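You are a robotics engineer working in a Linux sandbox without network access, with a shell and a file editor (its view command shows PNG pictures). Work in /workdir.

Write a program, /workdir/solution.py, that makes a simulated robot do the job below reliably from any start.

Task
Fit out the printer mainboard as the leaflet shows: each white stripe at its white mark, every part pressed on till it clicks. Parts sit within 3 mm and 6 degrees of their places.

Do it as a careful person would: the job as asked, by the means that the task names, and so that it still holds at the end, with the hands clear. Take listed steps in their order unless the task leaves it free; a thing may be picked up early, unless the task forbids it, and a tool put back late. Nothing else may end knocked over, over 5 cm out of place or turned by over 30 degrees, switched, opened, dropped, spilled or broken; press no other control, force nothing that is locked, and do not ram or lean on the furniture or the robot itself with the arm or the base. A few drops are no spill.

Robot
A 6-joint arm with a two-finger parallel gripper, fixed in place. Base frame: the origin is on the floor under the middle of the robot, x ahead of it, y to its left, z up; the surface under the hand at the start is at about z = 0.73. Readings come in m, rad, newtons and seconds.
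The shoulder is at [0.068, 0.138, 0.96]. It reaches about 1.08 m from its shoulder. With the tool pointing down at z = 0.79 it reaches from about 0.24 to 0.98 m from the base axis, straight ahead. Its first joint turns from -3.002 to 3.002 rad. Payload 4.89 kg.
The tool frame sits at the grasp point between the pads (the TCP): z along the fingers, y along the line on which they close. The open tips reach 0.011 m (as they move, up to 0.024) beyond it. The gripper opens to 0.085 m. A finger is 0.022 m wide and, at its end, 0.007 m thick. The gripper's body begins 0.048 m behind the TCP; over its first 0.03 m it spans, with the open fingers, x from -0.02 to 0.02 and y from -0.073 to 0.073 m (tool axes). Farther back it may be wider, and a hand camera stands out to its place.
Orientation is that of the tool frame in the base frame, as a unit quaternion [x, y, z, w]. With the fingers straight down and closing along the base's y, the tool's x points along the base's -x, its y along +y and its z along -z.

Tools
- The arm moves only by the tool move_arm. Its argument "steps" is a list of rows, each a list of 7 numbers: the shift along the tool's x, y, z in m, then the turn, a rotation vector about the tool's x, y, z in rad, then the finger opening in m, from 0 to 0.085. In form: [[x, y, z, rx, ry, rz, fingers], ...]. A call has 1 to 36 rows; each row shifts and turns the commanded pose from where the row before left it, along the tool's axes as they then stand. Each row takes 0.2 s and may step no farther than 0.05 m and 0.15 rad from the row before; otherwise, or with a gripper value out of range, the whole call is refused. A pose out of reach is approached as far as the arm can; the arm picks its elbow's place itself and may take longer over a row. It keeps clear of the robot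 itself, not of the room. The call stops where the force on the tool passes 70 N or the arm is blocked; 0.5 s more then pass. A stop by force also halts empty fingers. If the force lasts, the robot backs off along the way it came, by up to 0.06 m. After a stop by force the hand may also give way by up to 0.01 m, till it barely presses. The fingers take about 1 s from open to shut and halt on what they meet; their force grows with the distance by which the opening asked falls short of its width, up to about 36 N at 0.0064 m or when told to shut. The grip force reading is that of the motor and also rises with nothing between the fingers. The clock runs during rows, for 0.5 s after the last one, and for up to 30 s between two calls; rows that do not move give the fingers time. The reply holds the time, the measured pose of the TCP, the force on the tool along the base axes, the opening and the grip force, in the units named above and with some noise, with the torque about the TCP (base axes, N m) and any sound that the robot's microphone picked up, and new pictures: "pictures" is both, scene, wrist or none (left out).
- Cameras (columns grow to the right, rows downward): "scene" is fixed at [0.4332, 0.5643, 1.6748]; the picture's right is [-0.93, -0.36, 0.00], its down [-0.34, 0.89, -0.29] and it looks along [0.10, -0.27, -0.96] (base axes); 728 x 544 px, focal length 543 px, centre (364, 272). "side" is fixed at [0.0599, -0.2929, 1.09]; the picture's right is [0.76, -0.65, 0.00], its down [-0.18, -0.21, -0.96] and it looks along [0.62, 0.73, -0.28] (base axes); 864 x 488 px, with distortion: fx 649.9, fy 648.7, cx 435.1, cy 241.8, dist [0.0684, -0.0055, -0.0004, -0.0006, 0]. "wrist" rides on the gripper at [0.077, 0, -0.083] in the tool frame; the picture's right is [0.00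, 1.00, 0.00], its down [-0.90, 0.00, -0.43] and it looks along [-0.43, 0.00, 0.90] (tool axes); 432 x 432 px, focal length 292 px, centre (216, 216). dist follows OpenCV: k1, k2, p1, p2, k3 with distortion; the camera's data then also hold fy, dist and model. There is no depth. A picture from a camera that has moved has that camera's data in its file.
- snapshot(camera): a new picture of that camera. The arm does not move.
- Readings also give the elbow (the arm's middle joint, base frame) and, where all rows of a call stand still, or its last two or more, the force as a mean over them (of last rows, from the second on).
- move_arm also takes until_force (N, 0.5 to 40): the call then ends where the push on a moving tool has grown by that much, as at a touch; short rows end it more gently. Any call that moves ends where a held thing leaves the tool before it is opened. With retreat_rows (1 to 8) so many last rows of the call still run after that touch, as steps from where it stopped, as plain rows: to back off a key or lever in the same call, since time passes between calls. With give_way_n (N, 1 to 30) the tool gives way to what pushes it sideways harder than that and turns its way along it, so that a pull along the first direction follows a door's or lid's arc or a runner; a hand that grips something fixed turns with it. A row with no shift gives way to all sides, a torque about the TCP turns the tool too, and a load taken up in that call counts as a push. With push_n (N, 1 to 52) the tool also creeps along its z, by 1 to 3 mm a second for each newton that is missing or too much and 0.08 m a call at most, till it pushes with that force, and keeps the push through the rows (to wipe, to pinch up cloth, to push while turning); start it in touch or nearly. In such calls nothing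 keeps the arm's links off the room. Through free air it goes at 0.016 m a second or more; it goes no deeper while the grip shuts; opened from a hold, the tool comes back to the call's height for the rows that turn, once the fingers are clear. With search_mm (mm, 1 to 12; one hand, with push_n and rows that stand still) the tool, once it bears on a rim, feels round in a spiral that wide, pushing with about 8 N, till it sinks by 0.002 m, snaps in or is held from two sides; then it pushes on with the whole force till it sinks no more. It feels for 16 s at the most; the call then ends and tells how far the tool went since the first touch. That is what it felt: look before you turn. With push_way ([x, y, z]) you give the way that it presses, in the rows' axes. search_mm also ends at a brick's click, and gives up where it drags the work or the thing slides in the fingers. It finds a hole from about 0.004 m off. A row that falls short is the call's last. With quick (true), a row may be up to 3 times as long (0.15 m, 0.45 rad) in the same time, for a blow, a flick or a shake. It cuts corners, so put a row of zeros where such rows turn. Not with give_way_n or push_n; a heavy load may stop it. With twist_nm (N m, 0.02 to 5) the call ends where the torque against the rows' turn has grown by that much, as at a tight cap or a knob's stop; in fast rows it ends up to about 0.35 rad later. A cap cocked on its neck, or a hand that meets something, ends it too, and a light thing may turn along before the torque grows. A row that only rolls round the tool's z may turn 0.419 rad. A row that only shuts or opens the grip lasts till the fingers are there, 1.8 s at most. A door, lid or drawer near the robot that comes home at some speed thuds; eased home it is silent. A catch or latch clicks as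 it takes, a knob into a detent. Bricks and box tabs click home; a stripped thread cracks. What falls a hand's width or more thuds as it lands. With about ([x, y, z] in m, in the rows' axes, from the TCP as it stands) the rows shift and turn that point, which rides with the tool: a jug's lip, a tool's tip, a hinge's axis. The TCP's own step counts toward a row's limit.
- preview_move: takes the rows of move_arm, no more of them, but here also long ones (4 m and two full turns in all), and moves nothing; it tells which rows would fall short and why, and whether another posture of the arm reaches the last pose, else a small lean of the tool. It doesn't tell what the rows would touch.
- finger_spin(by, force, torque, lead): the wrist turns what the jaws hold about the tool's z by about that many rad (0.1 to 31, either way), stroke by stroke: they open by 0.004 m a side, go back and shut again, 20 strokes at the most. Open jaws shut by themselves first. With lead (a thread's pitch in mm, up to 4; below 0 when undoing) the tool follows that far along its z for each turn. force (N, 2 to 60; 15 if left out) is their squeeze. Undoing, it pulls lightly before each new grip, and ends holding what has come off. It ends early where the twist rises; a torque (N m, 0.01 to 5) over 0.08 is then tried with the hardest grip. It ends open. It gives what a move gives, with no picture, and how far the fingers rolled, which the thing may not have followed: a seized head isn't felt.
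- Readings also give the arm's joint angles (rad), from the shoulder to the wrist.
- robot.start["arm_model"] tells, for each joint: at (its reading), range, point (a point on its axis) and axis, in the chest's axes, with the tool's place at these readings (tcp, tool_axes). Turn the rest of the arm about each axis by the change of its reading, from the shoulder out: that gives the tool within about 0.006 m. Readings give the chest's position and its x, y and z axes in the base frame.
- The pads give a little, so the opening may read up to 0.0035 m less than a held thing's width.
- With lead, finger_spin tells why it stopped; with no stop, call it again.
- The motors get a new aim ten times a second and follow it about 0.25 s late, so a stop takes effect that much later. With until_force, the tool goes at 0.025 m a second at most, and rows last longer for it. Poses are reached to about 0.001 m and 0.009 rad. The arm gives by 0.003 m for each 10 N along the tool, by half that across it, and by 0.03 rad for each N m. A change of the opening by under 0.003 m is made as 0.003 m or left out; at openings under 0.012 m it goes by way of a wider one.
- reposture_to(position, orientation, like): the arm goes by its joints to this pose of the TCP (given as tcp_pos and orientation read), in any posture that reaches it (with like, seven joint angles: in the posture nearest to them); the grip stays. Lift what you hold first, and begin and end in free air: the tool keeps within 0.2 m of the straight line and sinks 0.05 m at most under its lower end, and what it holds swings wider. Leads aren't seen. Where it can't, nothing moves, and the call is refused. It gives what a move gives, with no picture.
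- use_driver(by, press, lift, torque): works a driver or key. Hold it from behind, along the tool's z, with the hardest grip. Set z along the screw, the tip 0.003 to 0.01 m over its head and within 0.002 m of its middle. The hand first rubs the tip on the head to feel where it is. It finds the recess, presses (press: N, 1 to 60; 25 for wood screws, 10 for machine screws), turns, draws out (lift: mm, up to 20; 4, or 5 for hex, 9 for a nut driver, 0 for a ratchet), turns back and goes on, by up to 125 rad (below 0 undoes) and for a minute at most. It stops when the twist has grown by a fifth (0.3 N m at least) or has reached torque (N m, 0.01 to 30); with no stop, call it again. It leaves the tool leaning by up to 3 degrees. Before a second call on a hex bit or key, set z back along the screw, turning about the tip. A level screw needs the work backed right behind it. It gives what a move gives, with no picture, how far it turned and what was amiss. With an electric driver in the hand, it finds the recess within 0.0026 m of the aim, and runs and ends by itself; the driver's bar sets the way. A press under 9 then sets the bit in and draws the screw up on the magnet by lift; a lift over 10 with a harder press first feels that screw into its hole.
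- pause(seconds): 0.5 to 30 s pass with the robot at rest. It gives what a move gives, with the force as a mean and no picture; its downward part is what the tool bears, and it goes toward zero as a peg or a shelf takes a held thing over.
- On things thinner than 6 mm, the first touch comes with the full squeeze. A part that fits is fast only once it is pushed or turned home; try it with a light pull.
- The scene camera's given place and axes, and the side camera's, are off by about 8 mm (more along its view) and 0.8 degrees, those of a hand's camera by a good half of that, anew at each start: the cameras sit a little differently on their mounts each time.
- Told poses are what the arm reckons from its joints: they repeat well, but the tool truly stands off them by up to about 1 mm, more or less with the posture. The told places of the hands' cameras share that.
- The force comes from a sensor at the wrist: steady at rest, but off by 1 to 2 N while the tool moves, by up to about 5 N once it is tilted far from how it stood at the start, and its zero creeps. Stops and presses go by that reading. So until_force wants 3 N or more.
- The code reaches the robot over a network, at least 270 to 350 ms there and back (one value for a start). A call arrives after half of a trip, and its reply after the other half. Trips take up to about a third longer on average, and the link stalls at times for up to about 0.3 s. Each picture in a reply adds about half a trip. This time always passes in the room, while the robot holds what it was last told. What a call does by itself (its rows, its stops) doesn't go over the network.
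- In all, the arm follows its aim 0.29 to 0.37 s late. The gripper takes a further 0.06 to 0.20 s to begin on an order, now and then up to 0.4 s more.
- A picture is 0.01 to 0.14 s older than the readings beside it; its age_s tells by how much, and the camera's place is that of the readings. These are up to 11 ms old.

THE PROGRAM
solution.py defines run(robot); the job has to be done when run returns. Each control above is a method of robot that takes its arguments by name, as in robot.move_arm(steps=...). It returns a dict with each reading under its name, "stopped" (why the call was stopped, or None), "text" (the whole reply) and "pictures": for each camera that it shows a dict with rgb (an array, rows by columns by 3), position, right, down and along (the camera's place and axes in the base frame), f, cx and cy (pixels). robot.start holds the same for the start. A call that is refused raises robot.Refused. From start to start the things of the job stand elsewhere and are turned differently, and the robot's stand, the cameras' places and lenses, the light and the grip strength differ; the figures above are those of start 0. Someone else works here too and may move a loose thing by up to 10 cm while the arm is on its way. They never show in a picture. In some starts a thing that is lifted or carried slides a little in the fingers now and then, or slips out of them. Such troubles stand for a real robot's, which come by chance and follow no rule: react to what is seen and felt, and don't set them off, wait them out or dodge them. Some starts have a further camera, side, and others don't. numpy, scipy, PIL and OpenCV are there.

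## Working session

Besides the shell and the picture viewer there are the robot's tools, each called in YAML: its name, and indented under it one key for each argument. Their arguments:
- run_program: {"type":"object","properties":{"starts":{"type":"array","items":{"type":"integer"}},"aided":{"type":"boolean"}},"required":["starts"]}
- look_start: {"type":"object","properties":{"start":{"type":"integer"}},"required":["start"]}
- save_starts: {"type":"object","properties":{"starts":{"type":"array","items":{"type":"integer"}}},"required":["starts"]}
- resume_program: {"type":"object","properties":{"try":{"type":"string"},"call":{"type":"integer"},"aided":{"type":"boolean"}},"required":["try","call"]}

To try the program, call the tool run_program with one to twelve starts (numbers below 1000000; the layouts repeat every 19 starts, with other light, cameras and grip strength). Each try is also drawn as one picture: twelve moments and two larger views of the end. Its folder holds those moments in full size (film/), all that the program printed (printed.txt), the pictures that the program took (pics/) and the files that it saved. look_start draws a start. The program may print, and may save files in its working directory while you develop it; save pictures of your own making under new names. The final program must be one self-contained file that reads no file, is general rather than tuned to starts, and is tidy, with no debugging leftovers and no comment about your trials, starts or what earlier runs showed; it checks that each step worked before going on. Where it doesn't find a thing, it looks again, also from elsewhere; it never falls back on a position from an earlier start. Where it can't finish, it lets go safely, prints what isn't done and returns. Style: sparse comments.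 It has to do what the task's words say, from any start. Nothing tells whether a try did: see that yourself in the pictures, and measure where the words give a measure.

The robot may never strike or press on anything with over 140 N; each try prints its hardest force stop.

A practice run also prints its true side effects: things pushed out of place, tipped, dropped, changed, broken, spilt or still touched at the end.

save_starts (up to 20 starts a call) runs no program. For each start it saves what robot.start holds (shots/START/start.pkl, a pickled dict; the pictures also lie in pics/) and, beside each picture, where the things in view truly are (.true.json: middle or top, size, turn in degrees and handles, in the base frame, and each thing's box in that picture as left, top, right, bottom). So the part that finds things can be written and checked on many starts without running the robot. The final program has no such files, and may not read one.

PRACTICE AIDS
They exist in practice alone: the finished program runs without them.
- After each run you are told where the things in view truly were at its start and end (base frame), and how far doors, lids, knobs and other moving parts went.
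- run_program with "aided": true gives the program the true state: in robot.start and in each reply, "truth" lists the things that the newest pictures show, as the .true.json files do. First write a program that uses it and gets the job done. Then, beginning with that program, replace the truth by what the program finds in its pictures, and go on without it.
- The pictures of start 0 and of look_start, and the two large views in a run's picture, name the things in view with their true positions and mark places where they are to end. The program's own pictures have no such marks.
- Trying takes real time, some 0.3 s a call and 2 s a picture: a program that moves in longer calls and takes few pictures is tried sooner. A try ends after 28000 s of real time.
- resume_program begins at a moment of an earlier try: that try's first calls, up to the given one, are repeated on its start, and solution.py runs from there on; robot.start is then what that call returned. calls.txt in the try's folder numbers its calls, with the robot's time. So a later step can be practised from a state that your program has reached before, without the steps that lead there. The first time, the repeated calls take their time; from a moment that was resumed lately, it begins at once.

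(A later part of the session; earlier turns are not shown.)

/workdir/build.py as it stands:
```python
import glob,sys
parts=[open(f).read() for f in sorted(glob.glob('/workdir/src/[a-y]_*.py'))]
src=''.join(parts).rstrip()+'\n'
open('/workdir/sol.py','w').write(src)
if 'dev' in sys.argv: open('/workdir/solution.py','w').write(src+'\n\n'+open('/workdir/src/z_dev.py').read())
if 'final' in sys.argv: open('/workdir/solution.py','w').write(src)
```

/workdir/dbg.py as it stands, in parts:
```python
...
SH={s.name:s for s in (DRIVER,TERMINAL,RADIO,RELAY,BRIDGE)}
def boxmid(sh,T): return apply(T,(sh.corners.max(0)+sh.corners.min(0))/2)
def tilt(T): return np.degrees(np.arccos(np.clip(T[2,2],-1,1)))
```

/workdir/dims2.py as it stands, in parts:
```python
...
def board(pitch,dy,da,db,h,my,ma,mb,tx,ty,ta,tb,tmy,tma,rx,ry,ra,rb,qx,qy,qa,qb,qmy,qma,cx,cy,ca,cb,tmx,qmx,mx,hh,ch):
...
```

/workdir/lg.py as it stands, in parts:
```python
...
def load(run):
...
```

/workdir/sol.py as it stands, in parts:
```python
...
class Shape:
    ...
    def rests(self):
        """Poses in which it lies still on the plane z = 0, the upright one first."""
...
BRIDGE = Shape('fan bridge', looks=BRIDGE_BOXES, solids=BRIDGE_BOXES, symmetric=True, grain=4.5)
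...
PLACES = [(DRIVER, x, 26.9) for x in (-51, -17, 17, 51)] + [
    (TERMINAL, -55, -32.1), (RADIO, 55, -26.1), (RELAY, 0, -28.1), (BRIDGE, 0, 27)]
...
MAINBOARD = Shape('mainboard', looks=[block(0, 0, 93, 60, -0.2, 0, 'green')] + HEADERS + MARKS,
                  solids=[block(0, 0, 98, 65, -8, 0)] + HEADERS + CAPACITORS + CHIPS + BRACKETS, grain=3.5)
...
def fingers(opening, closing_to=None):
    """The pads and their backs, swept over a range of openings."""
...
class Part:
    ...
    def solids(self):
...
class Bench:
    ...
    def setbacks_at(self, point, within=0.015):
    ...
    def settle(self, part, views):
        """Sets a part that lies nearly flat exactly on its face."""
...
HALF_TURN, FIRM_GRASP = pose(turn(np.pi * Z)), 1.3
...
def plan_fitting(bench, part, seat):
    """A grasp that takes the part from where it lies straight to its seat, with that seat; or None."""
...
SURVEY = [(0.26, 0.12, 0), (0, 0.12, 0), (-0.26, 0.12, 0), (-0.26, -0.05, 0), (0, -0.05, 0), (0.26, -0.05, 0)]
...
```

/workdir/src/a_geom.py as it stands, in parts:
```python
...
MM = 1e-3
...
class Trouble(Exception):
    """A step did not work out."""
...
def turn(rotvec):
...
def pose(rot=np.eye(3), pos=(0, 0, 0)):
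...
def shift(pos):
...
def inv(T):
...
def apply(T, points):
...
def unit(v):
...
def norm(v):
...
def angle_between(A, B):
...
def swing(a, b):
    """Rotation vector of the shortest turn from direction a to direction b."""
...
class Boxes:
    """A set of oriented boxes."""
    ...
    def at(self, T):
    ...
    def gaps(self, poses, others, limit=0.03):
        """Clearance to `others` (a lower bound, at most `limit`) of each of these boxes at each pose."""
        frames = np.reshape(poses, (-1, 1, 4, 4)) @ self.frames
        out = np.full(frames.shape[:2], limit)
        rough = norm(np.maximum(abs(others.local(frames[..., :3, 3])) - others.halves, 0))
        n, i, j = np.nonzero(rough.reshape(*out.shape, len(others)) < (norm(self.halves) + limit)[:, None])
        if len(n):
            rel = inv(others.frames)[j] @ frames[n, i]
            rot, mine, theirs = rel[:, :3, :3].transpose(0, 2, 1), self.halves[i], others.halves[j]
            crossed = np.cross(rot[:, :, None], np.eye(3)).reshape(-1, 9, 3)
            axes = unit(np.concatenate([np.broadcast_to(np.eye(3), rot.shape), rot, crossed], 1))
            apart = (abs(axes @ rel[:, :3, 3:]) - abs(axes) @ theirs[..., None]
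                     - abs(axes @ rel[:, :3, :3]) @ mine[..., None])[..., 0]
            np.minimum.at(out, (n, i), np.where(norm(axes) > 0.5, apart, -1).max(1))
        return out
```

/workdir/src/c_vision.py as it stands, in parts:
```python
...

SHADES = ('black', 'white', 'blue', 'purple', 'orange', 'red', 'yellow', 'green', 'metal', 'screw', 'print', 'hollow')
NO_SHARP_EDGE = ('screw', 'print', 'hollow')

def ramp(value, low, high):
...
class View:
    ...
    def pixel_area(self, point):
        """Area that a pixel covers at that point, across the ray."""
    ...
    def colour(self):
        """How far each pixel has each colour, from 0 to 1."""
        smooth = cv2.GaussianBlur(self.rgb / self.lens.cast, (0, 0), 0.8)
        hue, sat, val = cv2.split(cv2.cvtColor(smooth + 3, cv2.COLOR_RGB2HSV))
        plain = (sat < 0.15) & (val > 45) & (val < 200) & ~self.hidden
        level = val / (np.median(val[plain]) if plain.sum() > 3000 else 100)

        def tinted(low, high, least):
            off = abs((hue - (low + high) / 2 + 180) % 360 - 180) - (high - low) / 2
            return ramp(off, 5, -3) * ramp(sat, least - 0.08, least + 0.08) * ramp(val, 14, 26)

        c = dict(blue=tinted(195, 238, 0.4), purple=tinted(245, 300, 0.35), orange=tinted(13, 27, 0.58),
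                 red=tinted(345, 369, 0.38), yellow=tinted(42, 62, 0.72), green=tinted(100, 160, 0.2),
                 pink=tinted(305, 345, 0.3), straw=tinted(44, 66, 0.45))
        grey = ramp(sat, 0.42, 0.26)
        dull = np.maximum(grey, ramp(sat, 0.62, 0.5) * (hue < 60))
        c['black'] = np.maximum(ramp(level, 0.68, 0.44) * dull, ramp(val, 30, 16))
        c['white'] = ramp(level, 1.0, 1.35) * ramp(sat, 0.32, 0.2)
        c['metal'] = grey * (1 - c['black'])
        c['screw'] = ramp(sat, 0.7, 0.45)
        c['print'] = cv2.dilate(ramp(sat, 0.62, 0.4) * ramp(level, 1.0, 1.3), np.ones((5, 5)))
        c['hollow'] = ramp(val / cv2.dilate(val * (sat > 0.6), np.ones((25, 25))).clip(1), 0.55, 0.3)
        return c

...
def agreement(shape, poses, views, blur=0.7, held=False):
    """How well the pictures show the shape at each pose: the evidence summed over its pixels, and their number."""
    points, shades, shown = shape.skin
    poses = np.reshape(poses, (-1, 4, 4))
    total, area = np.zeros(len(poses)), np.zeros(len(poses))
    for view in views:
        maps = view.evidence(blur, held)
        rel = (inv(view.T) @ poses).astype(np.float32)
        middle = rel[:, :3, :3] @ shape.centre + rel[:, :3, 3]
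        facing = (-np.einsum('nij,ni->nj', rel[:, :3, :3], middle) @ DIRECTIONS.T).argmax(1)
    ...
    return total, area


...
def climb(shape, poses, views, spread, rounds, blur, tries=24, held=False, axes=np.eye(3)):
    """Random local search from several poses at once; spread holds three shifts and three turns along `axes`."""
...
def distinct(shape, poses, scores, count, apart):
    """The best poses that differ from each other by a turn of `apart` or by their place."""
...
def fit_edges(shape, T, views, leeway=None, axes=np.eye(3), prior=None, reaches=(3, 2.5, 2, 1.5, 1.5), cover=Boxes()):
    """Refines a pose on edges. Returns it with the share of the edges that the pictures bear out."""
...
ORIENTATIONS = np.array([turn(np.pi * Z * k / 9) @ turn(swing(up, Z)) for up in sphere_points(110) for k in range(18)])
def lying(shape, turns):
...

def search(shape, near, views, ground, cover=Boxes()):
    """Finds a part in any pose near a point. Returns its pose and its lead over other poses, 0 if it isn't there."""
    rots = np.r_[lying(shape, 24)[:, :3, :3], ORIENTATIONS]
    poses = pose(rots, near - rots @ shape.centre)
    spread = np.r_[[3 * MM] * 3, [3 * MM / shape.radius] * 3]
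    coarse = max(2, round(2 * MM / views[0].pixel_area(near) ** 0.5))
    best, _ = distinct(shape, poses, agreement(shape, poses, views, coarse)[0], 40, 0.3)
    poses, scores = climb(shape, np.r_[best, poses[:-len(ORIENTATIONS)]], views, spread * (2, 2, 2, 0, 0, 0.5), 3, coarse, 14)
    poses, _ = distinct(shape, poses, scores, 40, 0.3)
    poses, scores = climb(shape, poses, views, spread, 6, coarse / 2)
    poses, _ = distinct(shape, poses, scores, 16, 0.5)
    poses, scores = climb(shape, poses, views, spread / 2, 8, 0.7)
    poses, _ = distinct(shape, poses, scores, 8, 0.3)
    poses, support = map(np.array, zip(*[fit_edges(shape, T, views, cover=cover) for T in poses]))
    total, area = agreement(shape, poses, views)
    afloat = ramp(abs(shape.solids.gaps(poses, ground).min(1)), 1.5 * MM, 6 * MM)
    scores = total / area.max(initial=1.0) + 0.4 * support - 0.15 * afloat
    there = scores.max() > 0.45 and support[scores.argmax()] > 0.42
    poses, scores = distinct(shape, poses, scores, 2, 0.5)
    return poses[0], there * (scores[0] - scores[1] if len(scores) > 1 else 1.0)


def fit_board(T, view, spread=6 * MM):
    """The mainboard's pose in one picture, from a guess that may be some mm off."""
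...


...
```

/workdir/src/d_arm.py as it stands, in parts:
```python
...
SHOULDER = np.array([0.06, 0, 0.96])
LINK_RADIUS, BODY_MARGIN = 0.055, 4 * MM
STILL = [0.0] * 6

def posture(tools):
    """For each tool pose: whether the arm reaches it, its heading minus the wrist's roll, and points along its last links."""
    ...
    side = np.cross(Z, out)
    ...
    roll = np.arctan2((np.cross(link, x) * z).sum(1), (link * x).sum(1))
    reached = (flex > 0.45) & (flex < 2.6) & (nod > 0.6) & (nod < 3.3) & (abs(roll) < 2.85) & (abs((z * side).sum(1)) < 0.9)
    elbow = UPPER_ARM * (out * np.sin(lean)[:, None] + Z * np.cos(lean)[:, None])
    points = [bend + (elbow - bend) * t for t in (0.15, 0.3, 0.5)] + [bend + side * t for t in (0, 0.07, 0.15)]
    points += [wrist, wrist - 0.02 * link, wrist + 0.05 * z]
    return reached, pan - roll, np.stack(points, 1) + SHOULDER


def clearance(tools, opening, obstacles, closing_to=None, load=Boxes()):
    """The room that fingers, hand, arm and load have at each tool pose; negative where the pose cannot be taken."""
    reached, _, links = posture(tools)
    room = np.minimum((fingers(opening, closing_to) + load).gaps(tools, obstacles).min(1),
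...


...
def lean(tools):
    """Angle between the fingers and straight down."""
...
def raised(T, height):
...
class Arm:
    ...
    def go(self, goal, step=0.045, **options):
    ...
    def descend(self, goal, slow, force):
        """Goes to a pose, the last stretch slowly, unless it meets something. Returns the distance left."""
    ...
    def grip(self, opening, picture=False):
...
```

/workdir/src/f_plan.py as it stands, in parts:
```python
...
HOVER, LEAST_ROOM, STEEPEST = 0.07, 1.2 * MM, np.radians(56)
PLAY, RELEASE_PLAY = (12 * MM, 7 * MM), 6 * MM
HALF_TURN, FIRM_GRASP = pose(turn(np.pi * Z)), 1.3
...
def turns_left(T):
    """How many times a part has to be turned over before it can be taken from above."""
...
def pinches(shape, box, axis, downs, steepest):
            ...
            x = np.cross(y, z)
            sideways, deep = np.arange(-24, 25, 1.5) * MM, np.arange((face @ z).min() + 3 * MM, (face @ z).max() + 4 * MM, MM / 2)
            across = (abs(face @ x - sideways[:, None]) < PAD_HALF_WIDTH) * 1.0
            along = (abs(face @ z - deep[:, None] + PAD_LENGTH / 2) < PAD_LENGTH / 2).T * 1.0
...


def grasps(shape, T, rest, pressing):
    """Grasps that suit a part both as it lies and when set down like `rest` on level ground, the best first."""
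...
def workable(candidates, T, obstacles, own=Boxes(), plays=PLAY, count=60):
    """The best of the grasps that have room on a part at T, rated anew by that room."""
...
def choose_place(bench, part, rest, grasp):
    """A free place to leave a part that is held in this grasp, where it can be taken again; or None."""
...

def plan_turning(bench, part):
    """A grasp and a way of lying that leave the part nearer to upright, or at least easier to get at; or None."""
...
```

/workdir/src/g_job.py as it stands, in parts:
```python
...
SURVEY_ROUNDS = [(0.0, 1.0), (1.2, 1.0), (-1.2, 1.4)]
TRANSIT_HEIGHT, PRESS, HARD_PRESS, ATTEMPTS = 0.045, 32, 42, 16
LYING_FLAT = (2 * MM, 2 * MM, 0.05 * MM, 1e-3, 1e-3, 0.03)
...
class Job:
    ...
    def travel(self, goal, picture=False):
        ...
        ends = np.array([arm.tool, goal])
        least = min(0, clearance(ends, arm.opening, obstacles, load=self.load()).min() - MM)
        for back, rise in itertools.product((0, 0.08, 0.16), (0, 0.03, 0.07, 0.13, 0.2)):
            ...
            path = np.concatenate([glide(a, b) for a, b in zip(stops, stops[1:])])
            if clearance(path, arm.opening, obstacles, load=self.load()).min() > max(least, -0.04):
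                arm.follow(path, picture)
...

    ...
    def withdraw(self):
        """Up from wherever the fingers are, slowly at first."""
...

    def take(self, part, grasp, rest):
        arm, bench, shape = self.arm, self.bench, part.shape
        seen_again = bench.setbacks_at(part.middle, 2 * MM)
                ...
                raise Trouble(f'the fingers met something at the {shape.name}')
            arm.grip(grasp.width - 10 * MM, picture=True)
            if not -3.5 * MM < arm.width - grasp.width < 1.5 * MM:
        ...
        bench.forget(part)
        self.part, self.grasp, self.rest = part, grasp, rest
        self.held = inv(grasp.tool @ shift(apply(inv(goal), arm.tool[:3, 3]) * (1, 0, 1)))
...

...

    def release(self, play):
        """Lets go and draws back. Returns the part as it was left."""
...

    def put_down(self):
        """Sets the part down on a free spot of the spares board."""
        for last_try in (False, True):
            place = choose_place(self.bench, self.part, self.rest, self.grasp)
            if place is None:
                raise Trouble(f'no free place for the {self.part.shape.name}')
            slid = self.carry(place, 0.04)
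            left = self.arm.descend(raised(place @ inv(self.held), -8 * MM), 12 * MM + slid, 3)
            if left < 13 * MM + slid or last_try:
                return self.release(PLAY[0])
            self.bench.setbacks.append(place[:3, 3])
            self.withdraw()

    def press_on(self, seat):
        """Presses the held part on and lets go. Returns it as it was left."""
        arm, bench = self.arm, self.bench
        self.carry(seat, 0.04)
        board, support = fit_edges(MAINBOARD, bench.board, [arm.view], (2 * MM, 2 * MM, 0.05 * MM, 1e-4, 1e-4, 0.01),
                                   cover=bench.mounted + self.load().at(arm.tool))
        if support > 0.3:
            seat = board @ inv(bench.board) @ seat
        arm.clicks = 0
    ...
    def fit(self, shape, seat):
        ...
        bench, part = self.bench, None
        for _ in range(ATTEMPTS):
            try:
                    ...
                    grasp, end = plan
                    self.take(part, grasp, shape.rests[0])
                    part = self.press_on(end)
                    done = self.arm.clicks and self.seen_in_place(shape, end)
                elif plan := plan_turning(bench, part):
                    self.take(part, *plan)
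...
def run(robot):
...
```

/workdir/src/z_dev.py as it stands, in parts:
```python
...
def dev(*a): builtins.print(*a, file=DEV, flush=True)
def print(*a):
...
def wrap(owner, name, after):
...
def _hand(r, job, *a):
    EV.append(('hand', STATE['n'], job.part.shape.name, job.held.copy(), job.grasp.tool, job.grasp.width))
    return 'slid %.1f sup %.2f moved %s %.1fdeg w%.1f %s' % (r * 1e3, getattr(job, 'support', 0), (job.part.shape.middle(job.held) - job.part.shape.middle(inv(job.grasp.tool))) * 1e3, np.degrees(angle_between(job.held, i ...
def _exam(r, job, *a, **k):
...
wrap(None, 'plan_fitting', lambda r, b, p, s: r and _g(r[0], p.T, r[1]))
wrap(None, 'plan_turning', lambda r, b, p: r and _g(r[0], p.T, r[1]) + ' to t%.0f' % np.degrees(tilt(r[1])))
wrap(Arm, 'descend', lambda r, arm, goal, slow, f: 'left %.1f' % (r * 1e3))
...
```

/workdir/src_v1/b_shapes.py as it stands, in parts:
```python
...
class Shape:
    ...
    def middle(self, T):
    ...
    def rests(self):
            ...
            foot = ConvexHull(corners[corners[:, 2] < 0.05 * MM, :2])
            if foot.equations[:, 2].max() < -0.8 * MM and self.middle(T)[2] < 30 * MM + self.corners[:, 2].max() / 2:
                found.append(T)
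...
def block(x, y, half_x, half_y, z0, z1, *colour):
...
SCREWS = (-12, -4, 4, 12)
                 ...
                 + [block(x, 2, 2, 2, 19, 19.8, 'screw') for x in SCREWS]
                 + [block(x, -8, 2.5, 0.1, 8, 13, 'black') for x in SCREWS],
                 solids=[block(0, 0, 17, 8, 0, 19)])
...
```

```bash
cd /workdir; cat > ed.py <<'E'
def sub(f, a, b):
    f='/workdir/src/'+f; s=open(f).read(); assert s.count(a)==1,(f,a,s.count(a)); open(f,'w').write(s.replace(a,b))
def between(f, a, b, new):
    f='/workdir/src/'+f; s=open(f).read(); assert s.count(a)==1,(f,a,s.count(a)); i=s.index(a); j=s.index(b,i+1) if b else len(s); open(f,'w').write(s[:i]+new+s[j:])
E
python3 - <<'E'
from ed import *
sub('a_geom.py','''        frames = np.reshape(poses, (-1, 1, 4, 4)) @ self.frames
        out = np.full(frames.shape[:2], limit)
''','''        poses = np.reshape(poses, (-1, 4, 4))
        if len(poses) > 1000:
            return np.vstack([self.gaps(poses[k:k + 1000], others, limit) for k in range(0, len(poses), 1000)])
        frames = poses[:, None] @ self.frames
        out = np.full(frames.shape[:2], limit)
''')
sub('b_shapes.py',"if foot.equations[:, 2].max() < -0.8 * MM and","if foot.equations[:, 2].max() < -0.03 * MM and")
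sub('b_shapes.py',"[block(x, -8, 2.5, 0.1, 8, 13, 'black') for x in SCREWS]","[block(x, -8, 2.5, 0.1, 8, 13, 'port') for x in SCREWS]")
sub('c_vision.py',"'metal', 'screw', 'print', 'hollow')\nNO","'metal', 'port', 'screw', 'print', 'hollow')\nNO")
sub('c_vision.py',"        c['screw'] = ramp(sat, 0.7, 0.45)\n","        c['screw'] = ramp(sat, 0.7, 0.45)\n        c['port'] = c['screw'] * ramp(level, 1.3, 0.9)\n")
sub('c_vision.py',"        grey = ramp(sat, 0.42, 0.26)\n","        c['orange'] = np.maximum(c['orange'], tinted(13, 41, 0.62) * ramp(self.rgb[..., 0], 235, 250))\n        grey = ramp(sat, 0.42, 0.26)\n")
between('c_vision.py','def search(','def fit_board','''def search(shape, near, views, ground, cover=Boxes()):
    """Finds a part in any pose near a point. Returns its pose and its lead over other poses, 0 if it isn't there."""
    spread = np.r_[[3 * MM] * 3, [3 * MM / shape.radius] * 3]
    level = spread * (1, 1, 1, 0, 0, 0.5)
    coarse = max(2, round(2 * MM / views[0].pixel_area(near) ** 0.5))
    resting, free = [pose(rots, near - rots @ shape.centre) for rots in (lying(shape, 24)[:, :3, :3], ORIENTATIONS)]
    free, _ = distinct(shape, free, agreement(shape, free, views, coarse)[0], 40, 0.3)
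    poses, scores = climb(shape, np.r_[resting, free], views, level * (2, 2, 2, 0, 0, 1), 3, coarse, 14)
    each_rest = np.argsort(-scores[:len(resting)].reshape(-1, 24))[:, :3] + np.arange(0, len(resting), 24)[:, None]
    resting, _ = distinct(shape, *climb(shape, poses[each_rest.ravel()], views, level, 7, 0.7, 16), 4, 0.15)
    for count, apart, size, rounds, blur in ((40, 0.3, 1, 6, coarse / 2), (16, 0.5, 0.5, 8, 0.7)):
        poses, scores = climb(shape, distinct(shape, poses, scores, count, apart)[0], views, spread * size, rounds, blur)
    poses = np.r_[resting, distinct(shape, poses, scores, 6, 0.3)[0]]
    poses, support = map(np.array, zip(*[fit_edges(shape, T, views, cover=cover) for T in poses]))
    total, area = agreement(shape, poses, views)
    afloat = ramp(abs(shape.solids.gaps(poses, ground).min(1)), 1.5 * MM, 5 * MM)
    scores = total / area.max(initial=1.0) + 0.5 * support - 0.15 * afloat
    there = scores.max() > 0.5 and support[scores.argmax()] > 0.42
    poses, scores = distinct(shape, poses, scores, 2, 0.5)
    return poses[0], there * (scores[0] - scores[1] if len(scores) > 1 else 1.0)


''')
E
python3 build.py; cat > t_reg.py <<'E'
from lg import *
import glob,sys,os,time
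from multiprocessing import Pool
def one(run):
    LOG,views,bench=load(run); EV=pickle.load(open(f'runs/{run}/ev.pkl','rb')); rng=np.random.default_rng(1); out=[]
    tb=[t for _,_,r in LOG for t in r.get('truth',[]) if t['name']=='printer mainboard'][0]; off=bench.board[:3,3]-tb['centre']
    for e in EV:
        if e[0]!='exam' or (len(sys.argv)>2 and e[2][:3] not in sys.argv[2:]): continue
        sh=SH[e[2]]; vs=[views[k] for k in (e[1]-1,e[1]) if k in views]
        if len(vs)<2: continue
        t=min([t for t in LOG[e[1]-1][2]['truth'] if t['name']==e[2]],key=lambda t:norm(t['centre']-sh.middle(e[3])))
        t0=time.process_time()
        cover=sum((SH[n].solids.at(T) for n,T in e[5]),Boxes())
        T,lead=search(sh,sh.middle(e[3])+rng.normal(size=3)*2.5*MM,vs,bench.ground,cover); dt=time.process_time()-t0
        p=Part(sh,T); bench.settle(p,vs); T=p.T
        ang=min(angle_between(T,e[3]@w) for w in (np.eye(4),HALF_TURN)[:1+sh.symmetric])
        out.append((run,e[1],e[2][:3],lead,tilt(T)-t['tilt'],norm(boxmid(sh,T)-off-t['centre'])*1e3,np.degrees(ang),t['tilt'],dt))
        for v in vs: v.__dict__.pop('_evidence',0); v.__dict__.pop('colour',0)
    return out
if __name__=='__main__':
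    runs=[r for r in sorted(os.path.basename(p) for p in glob.glob('runs/'+sys.argv[1]+'*')) if os.path.exists(f'runs/{r}/ev.pkl')]
    R=sum(Pool(2).map(one,runs,1),[])
    for r in R:
        if r[3]<0.18 or abs(r[4])>3 or r[5]>1.8 or r[6]>8: print('%s %d %s lead %.2f dtilt %.1f err %.1f dang %.0f t%s'%r[:8])
    for n in set(r[2] for r in R): a=np.array([r[3:] for r in R if r[2]==n],float); print(n,len(a),'lead min %.2f med %.2f'%(a[:,0].min(),np.median(a[:,0])),'dtilt rms %.1f err %.2f time %.1f'%(np.sqrt((a[:,1]**2).mean()),a[:,2].mean(),a[:,5].mean()))
E
python3 -c "
from dbg import *
for s in SH.values(): print(s.name,[round(tilt(r)) for r in s.rests])"; time OMP_NUM_THREADS=1 OPENBLAS_NUM_THREADS=1 python3 t_reg.py 007
```

```text
stepper driver [0, 90, 90, 90, 90, 101, 101, 101, 127, 180]
terminal block [0, 90, 90, 90, 90, 180]
radio module [0, 90, 90, 90, 90, 180]
bed relay [0, 90, 90, 90, 90, 180]
fan bridge [0, 72, 72, 180]
007_start2 273 ter lead 0.34 dtilt 0.0 err 0.8 dang 180 t90
007_start3 235 ste lead 0.16 dtilt -0.7 err 1.0 dang 0 t85
007_start3 282 ste lead 0.44 dtilt 0.0 err 1.8 dang 0 t0
007_start7 324 ter lead 0.16 dtilt 0.0 err 0.3 dang 0 t90
rad 16 lead min 0.18 med 0.60 dtilt rms 0.2 err 0.47 time 1.3
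fan 10 lead min 0.32 med 0.46 dtilt rms 0.0 err 0.64 time 1.7
ter 15 lead min 0.16 med 0.46 dtilt rms 0.1 err 0.61 time 1.7
ste 169 lead min 0.16 med 0.41 dtilt rms 0.5 err 0.62 time 1.1
bed 10 lead min 0.21 med 0.25 dtilt rms 0.0 err 0.66 time 1.0
real	2m30.669s
user	4m35.533s
sys	0m3.534s
```

```bash
cd /workdir; python3 - <<'E'
from ed import *
sub('d_arm.py',"def posture(tools):","def posture(tools, margin=JOINT_MARGIN):")
sub('d_arm.py',"    reached = (flex > 0.45) & (flex < 2.6) & (nod > 0.6) & (nod < 3.3) & (abs(roll) < 2.85) & (abs((z * side).sum(1)) < 0.9)\n",
"    spare = np.min([flex - 0.25, 2.8 - flex, nod - 0.4, 3.5 - nod, 3.05 - abs(roll), 1.3 - np.arcsin(abs((z * side).sum(1)).clip(0, 1))], 0)\n")
sub('d_arm.py',"    return reached, pan - roll,","    return spare > margin, pan - roll,")
sub('d_arm.py',"LINK_RADIUS, BODY_MARGIN = 0.055, 4 * MM","LINK_RADIUS, BODY_MARGIN, JOINT_MARGIN = 0.055, 4 * MM, 0.2")
sub('d_arm.py',"closing_to=None, load=Boxes()):","closing_to=None, load=Boxes(), margin=JOINT_MARGIN):")
sub('d_arm.py',"    reached, _, links = posture(tools)","    reached, _, links = posture(tools, margin)")
sub('f_plan.py',"            sideways, deep = np.arange(-24, 25, 1.5) * MM, np.arange((face @ z).min() + 3 * MM, (face @ z).max() + 4 * MM, MM / 2)\n",
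"            sideways = np.arange(-24, 25, 1.5) * MM\n            deep = np.arange((face @ z).min() + 3 * MM, (face @ z).max() + 4 * MM, max(MM / 2, np.ptp(face @ z) / 30))\n")
between('f_plan.py','def plan_turning',None,'''def tipped(shape, T, angle):
    """The part on one edge of its underside, leaning toward its pose T so little that it rocks upright."""
    rot = turn(-unit(swing(Z, T[2, :3])) * angle)
    return pose(rot, -(rot @ shape.centre) * (1, 1, 0) - (shape.corners @ rot[2]).min() * Z)


def plan_turning(bench, part, firm=FIRM_GRASP):
    """A grasp and a way of lying that leave the part nearer to upright, or at least easier to get at; or None."""
    shape, obstacles, options = part.shape, bench.obstacles(part), []
    ends = [(rest, 0.0) for rest in shape.rests if turns_left(rest) <= turns_left(part.T) and abs(tilt(rest) - 2.2) > 0.3]
    if turns_left(part.T) == 1 and shape is not BRIDGE:
        ends.append((tipped(shape, part.T, np.radians(17)), 0.35))
    for rest, penalty in ends:
        for grasp in workable(grasps(shape, part.T, rest, False), part.T, obstacles, part.solids)[:24:4]:
            options.append(((grasp.merit < firm, turns_left(rest), penalty - grasp.merit), grasp, rest))
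    for _, grasp, rest in sorted(options, key=lambda option: option[0]):
        if choose_place(bench, part, rest, grasp) is not None:
            return grasp, rest
    return None


''')
g='g_job.py'
sub(g,"clearance(ends, arm.opening, obstacles, load=self.load()).min() - MM)","clearance(ends, arm.opening, obstacles, load=self.load(), margin=0.05).min() - MM)")
sub(g,"clearance(path, arm.opening, obstacles, load=self.load()).min() >","clearance(path, arm.opening, obstacles, load=self.load(), margin=0.05).min() >")
sub(g,"    def take(self, part, grasp, rest):\n","    def take(self, part, grasp, rest=None):\n        \"\"\"Picks a part up, to set it down like `rest` or else to fit it.\"\"\"\n")
sub(g,"arm.grip(grasp.width - 10 * MM, picture=True)","arm.grip(grasp.width - 10 * MM, picture=rest is None)")
between(g,"        self.part, self.grasp, self.rest = part, grasp, rest","    def release(",'''        self.part, self.grasp, self.rest = part, grasp, shape.rests[0] if rest is None else rest
        self.held = inv(grasp.tool @ shift(apply(inv(goal), arm.tool[:3, 3]) * (1, 0, 1)))
        if rest is None:
            leeway = (2 * MM, 0.3 * MM, 0.05 * MM, 1e-3, 1e-3, 1e-3)
            T, support = fit_edges(shape, arm.tool @ self.held, [arm.view], leeway, arm.tool[:3, :3], reaches=(3, 2, 1.5))
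            if support > 0.5:
                self.held = inv(arm.tool) @ T
        self.withdraw()

    def holding(self):
        return self.part is not None and self.arm.width > self.arm.opening + 4 * MM

    def look_in_hand(self):
        """Follows the part if it has slid down between the fingers. Returns whether its pose is known."""
        shape, view = self.part.shape, self.arm.view
        closing, before = view.tool[:3, 1], view.tool @ self.held
        down = unit(closing * closing[2] - Z)
        axes = np.c_[np.cross(closing, down), closing, down]
        slid, scores = climb(shape, shift(np.arange(0, 16, 3)[:, None] * MM * down) @ before, [view],
                             np.array([0.3 * MM, 0, 2 * MM, 0, 0.15, 0]), 6, 0.7, held=True, axes=axes)
        fits = [fit_edges(shape, T, [view], (0.05 * MM, 0.3 * MM, 2 * MM, 1e-3, swivel, 1e-3), axes, reaches=(3, 2, 1.5))
                for T, swivel in zip([before, *slid[np.argsort(-scores)[:2]]], (1e-3, 0.1, 0.1))]
        T, support = fits[np.argmax([support for _, support in fits] + np.array([0.15, 0, 0]))]
        self.held, self.support = inv(view.tool) @ T, support
        return support > 0.3 and angle_between(T, before) < 0.35 and abs(self.arm.width - self.grasp.width) < 3.5 * MM

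    def carry(self, place, picture=False):
        """Brings the held part to just over a place."""
        self.travel(raised(place @ inv(self.held), HOVER))
        if self.arm.go(raised(place @ inv(self.held), 0.04), 4 * MM, picture=picture, until_force=6):
            raise Trouble('it met something on its way down')
        if not self.holding():
            raise Trouble('it has slipped out of the fingers')

''')
between(g,"    def put_down(self):","        board, support = fit_edges(MAINBOARD",'''    def put_down(self):
        """Sets the part down on a free spot of the spares board."""
        for last_try in (False, False, True):
            place = choose_place(self.bench, self.part, self.rest, self.grasp)
            if place is None:
                raise Trouble('there is no free place for it')
            self.bench.setbacks.append(place[:3, 3] + 0.02 * Z)
            self.carry(place)
            if self.arm.descend(raised(place @ inv(self.held), -8 * MM), 15 * MM, 3) < 17 * MM or last_try:
                self.bench.setbacks.pop()
                return self.release(PLAY[0])
            self.withdraw()

    def press_on(self, seat):
        """Presses the held part on and lets go. Returns it as it was left."""
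        arm, bench = self.arm, self.bench
        self.carry(seat, picture=True)
        if not self.look_in_hand() and not bench.setbacks_at(seat[:3, 3]):
            bench.setbacks.append(seat[:3, 3])
            raise Trouble('it has shifted in the fingers')
''')
sub(g,"self.take(part, grasp, shape.rests[0])","self.take(part, grasp)")
sub(g,"        for _ in range(ATTEMPTS):","        for attempt in range(ATTEMPTS):")
sub(g,"elif plan := plan_turning(bench, part):","elif plan := plan_turning(bench, part, FIRM_GRASP - 0.06 * min(attempt, 8)):")
sub(g,"0.045, 32, 42, 16","0.045, 32, 42, 30")
sub('z_dev.py',"wrap(None, 'plan_turning', lambda r, b, p:","wrap(None, 'plan_turning', lambda r, b, p, *a:")
sub('z_dev.py',"'slid %.1f sup %.2f moved %s %.1fdeg w%.1f %s' % (r * 1e3,","'%s sup %.2f moved %s %.1fdeg w%.1f %s' % (r,")
E
python3 build.py; cat > t_replan.py <<'E'
from lg import *
import glob,sys,os,time,resource
from multiprocessing import Pool
def restore(bench,e):
    bench.loose=[]
    for n,T,s in e[4]: p=Part(SH[n],T); p.sure=s; bench.loose.append(p)
    bench.fitted=[Part(SH[n],T) for n,T in e[5]]; bench.cloths=Boxes(e[6],e[7])
    return min(bench.loose,key=lambda p:norm(p.T-e[3]).sum())
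def one(run):
    LOG,views,bench=load(run); EV=pickle.load(open(f'runs/{run}/ev.pkl','rb')); out=[]
    for e in EV:
        if e[0]!='exam' or tilt(e[3])<50: continue
        p=restore(bench,e); bench.settle(p,[views[k] for k in (e[1]-1,e[1]) if k in views]); t=time.process_time()
        r=plan_turning(bench,p)
        out.append('%s%.0f'%(e[2][0],tilt(p.T))+('(w%.0f m%.1f %.0f:%.0f t%.0f %.0fs)'%(r[0].width*1e3,r[0].merit,np.degrees(lean(p.T@r[0].tool)),np.degrees(lean(r[1]@r[0].tool)),tilt(r[1]),time.process_time()-t) if r else 'NONE'))
    return run[4:]+' '+' '.join(out)+' rss %d'%(resource.getrusage(0).ru_maxrss/1e3)
if __name__=='__main__':
    for l in Pool(2).imap(one,sys.argv[1:]): print(l)
E
time OMP_NUM_THREADS=1 OPENBLAS_NUM_THREADS=1 python3 t_replan.py 007_start{0,2,6,7,14,15}
```

```text
start0 s90(w23 m2.2 0:0 t90 3s) s90(w13 m1.5 45:45 t0 3s) s90(w13 m1.5 45:45 t0 3s) s90(w23 m1.6 25:48 t17 3s) s101(w23 m1.7 41:43 t17 3s) s101(w23 m1.7 41:43 t17 3s) s101(w23 m1.7 41:43 t17 3s) s101(w23 m1.7 41:43 t17 3s) s90(w13 m1.5 45:45 t0 4s) s90(w17 m1.9 45:28 t17 5s) s101(w23 m1.7 41:43 t17 3s) s127(w17 m2.1 17:20 t90 1s) s90(w13 m1.8 45:45 t0 3s) r180(w26 m1.9 45:45 t90 4s) r180(w26 m1.9 45:45 t90 4s) r90(w26 m1.8 45:45 t0 4s) rss 958
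start2 s90(w23 m2.2 0:0 t90 3s) s90(w13 m1.5 45:45 t0 4s) s101(w23 m2.2 1:1 t101 3s) s101(w23 m1.7 41:43 t17 3s) s101(w23 m1.7 41:43 t17 3s) s101(w23 m1.7 41:43 t17 3s) s90(w13 m1.5 45:45 t0 4s) s90(w13 m1.5 45:45 t0 3s) s90(w23 m1.7 25:48 t17 3s) s101(w23 m1.7 41:43 t17 3s) s90(w13 m1.5 45:45 t0 4s) t90(w34 m2.3 0:0 t90 3s) t90(w34 m1.9 45:45 t0 3s) rss 847
start6 s90(w23 m2.2 0:0 t90 3s) s90(w13 m1.5 45:45 t0 4s) s90(w23 m2.1 0:0 t90 3s) s101(w23 m1.7 41:43 t17 3s) s101(w23 m1.7 41:43 t17 3s) s101(w23 m1.7 41:43 t17 3s) s101(w23 m1.7 41:43 t17 3s) s90(w13 m1.5 45:45 t0 4s) s68(w13 m1.7 33:35 t0 4s) s90(w23 m1.8 35:38 t17 4s) s90(w13 m1.5 45:45 t0 4s) rss 847
start7 s90(w23 m1.8 35:38 t17 3s) s90(w13 m1.5 45:45 t0 4s) s90(w13 m1.5 45:45 t0 4s) s90(w13 m1.4 45:45 t0 4s) s101(w23 m1.7 41:43 t17 3s) s101(w23 m1.7 41:43 t17 3s) s127(w17 m2.1 17:20 t90 1s) s127(w17 m2.1 17:20 t90 1s) s127(w17 m2.1 17:20 t90 1s) s90(w13 m1.8 45:45 t0 3s) s90(w13 m1.8 45:45 t0 3s) s90(w13 m1.5 45:45 t0 4s) s90(w23 m1.8 35:38 t17 4s) s90(w13 m1.5 45:45 t0 4s) s90(w13 m1.5 45:45 t0 4s) t90(w34 m1.9 45:45 t0 4s) rss 958
start14 s90(w23 m1.8 30:43 t17 3s) s101(w23 m1.7 41:43 t17 3s) s101(w23 m1.7 41:43 t17 3s) s90(w13 m1.5 45:45 t0 4s) s90(w13 m1.5 45:45 t0 3s) s90(w23 m2.2 0:0 t90 3s) s101(w23 m1.7 41:43 t17 3s) rss 847
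start15 s90(w23 m1.8 35:38 t17 3s) s90(w23 m1.8 30:43 t17 3s) s90(w13 m1.5 45:45 t0 4s) s101(w23 m1.7 36:48 t17 3s) s101(w23 m1.7 41:43 t17 3s) s101(w23 m1.7 41:43 t17 3s) s101(w23 m1.7 41:43 t17 3s) s101(w23 m1.7 41:43 t17 3s) s90(w13 m1.5 45:45 t0 4s) s90(w13 m1.5 45:45 t0 4s) s124(w23 m2.1 10:29 t101 2s) s101(w23 m1.7 41:43 t17 3s) s101(w23 m1.7 41:43 t17 3s) s101(w23 m1.7 41:43 t17 3s) s90(w13 m1.5 45:45 t0 4s) rss 871
real	2m32.389s
user	4m17.176s
sys	0m2.077s
```

```bash
cd /workdir; cat > t_a.py <<'E'
from lg import *
import time,resource
LOG,err,cast,board,lf,lh=pickle.load(open('runs/006_start16/log.pkl','rb')); del LOG
bench=Bench(board); bench.leaflet=Boxes(lf,lh)
bench.fitted=[Part(s,board@shift((x*MM,y*MM,0))) for s,x,y in PLACES[:-1]]
print(resource.getrusage(0).ru_maxrss/1e3)
for run,k,name,T,score in pickle.load(open('pre.pkl','rb')):
    if run=='006_start16' and name=='fan bridge':
        p=Part(BRIDGE,T); p.sure=True; bench.loose=[p]; t=time.process_time()
        f=plan_fitting(bench,p,board@shift((0,27*MM,0))); t1=time.process_time()
        r=plan_turning(bench,p)
        print(k,'t%.0f'%tilt(T),p.middle*1e3,bool(f),r and '(w%.0f m%.1f %.0f:%.0f t%.0f)'%(r[0].width*1e3,r[0].merit,np.degrees(lean(p.T@r[0].tool)),np.degrees(lean(r[1]@r[0].tool)),tilt(r[1])),t1-t,time.process_time()-t1,resource.getrusage(0).ru_maxrss/1e3)
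E
python3 t_a.py; grep -n "fan\|plan_" runs/006_start16/printed.txt | tail -9 | cut -c1-160
```

```text
180.86
389 t72 [780.5 295.8 747.9] False (w13 m2.1 18:18 t72) 0.02295885799999997 3.8629392750000004 221.892
412 t90 [772.8 304.1 749.2] False (w40 m2.0 10:8 t72) 0.022742348999999606 4.366583325000001 229.856
434 t72 [639.  469.9 756.9] False (w40 m1.9 37:35 t0) 0.022636337999999867 3.4231458210000003 234.052
457 t0 [637.5 469.9 764.9] True (w40 m2.2 0:0 t0) 2.6907549139999993 2.750683950000001 234.052
113: 900s #384 plan_turning: w13 play12 m2.06 lean 18->18 tip [ 0.   7.8 34.5] to t72
119: 951s #402 survey: ste[527 576] fan[764 303] ste[541 117] ste[761 143]
120: 962s #405 examine: fan bridge [772 304 749] err [-0.1 -0.3 -0.1] t90/90 yaw 99/-81.0
121: 962s #405 plan_turning: w40 play12 m1.99 lean 10->8 tip [ 0.  11.9 33.5] to t72
128:1016s #427 examine: fan bridge [639 469 756] err [ 0.1 -0.3 -0.2] t72/72 yaw -0/0.0
129:1016s #427 plan_turning: w40 play12 m1.87 lean 37->35 tip [  0.  -11.7  32.9] to t0
136:1069s #450 examine: fan bridge [637 469 764] err [-0.3 -0.4  0.5] t0/0 yaw 180/180.0
137:1069s #450 plan_fitting: w40 play12 m2.68 lean 0->0 tip [ 0.  -0.  34.3]
146:step [-50.9  28.1  10. ] -90.0 0; step [135.3 152.7  -5. ] 0.0 125; step [-299.2  -88.4   -7. ] 101.0 180; step [159.9 -69.3   0. ] -4.0 90; term [-55.1 -30
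```

```bash
cd /workdir; sed -n 111,136p runs/006_start16/printed.txt | cut -c1-200
```

```text
 889s #381 release: at [ -0.8 -27.4  -0. ]
 900s #384 examine: fan bridge [780 295 747] err [-0.2  0.5 -0.3] t72/72 yaw -90/-90.0
 900s #384 plan_turning: w13 play12 m2.06 lean 18->18 tip [ 0.   7.8 34.5] to t72
 923s #391 descend: left 0.5
 928s #394 take: width -0.1
      [395] stopped in row 4: the held thing left the tool; the commanded pose is now the measured one F[0.2, 0.1, -0.4]
the arm stopped on its way: stopped in row 4: the held thing left the tool; the commanded pose is now the measured one
 931s #396 release: at [-48.2  95.1  52.8]
 951s #402 survey: ste[527 576] fan[764 303] ste[541 117] ste[761 143]
 962s #405 examine: fan bridge [772 304 749] err [-0.1 -0.3 -0.1] t90/90 yaw 99/-81.0
 962s #405 plan_turning: w40 play12 m1.99 lean 10->8 tip [ 0.  11.9 33.5] to t72
 990s #414 descend: left -0.3
 995s #417 take: width -0.1
1000s #420 look_in_hand: moved [ 0.8  0.1 -0.2] 4.9deg err [-0.1 -1.1  2.4] t68/67 yaw -180/0.0
      [422] stopped in row 4: touch F[-1.7, 0.6, 0.8]
1005s #422 descend: left 5.9
1010s #425 release: at [-163.8   25.4    5.4]
1016s #427 examine: fan bridge [639 469 756] err [ 0.1 -0.3 -0.2] t72/72 yaw -0/0.0
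1016s #427 plan_turning: w40 play12 m1.87 lean 37->35 tip [  0.  -11.7  32.9] to t0
1037s #436 descend: left -0.2
1042s #439 take: width -0.1
1052s #443 look_in_hand: moved [ 0.7 -0.2 -0.1] 0.4deg err [ 0.4  0.6 -0.2] t0/0 yaw -180/180.0
      [445] stopped in row 8: touch F[-0.6, 0.7, 0.2]
1058s #445 descend: left 3.2
1062s #448 release: at [-190.3   24.3   -7.8]
1069s #450 examine: fan bridge [637 469 764] err [-0.3 -0.4  0.5] t0/0 yaw 180/180.0
```

```bash
cd /workdir; python3 build.py dev; python3 -c "import solution"; cat > seq.py <<'E'
import re,glob,sys
for f in sorted(glob.glob('runs/%s*/dev.txt'%sys.argv[1])):
    L=open(f).read().split('\n'); seq=[]
    for l in L:
        m=re.search(r'examine: (\w+) .* t(\d+)(/(\d+))?',l)
        if m: seq.append('%s%s%s'%(m[1][0] if not seq or seq[-1][-1] in '|!' else '>',m[2],'/WRONG'+m[4] if m[4] and abs(int(m[4])-int(m[2]))>5 else ''))
        m=re.search(r'plan_turning: w(\d+) play(\d+) m(\S+) lean (\d+)->(\d+).*to t(\d+)',l)
        if m: seq.append('(w%s t%s)'%(m[1],m[6]))
        if 'fit: ====' in l: seq.append('|')
        if 'press_from' in l: seq.append('^')
        if 'survey' in l and seq: seq.append(' SURVEY!')
        if 'seen_in_place: False' in l: seq.append(' UNSEEN!')
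        if '!!' in l and 'All' not in l: seq.append(' SLIP!' if 'left the' in l else ' MOVED?!' if 'been moved' in l else ' [%s]!'%l.split(': ',1)[-1][:40])
    print(f[14:-8],''.join(seq))
E
cat > ends.py <<'E'
import re,glob,sys
for f in sorted(glob.glob('runs/%s*/dev.txt'%sys.argv[1])):
    print(f, [l for l in open(f) if l.startswith('cpu')])
E
```

```text
(no output)
```

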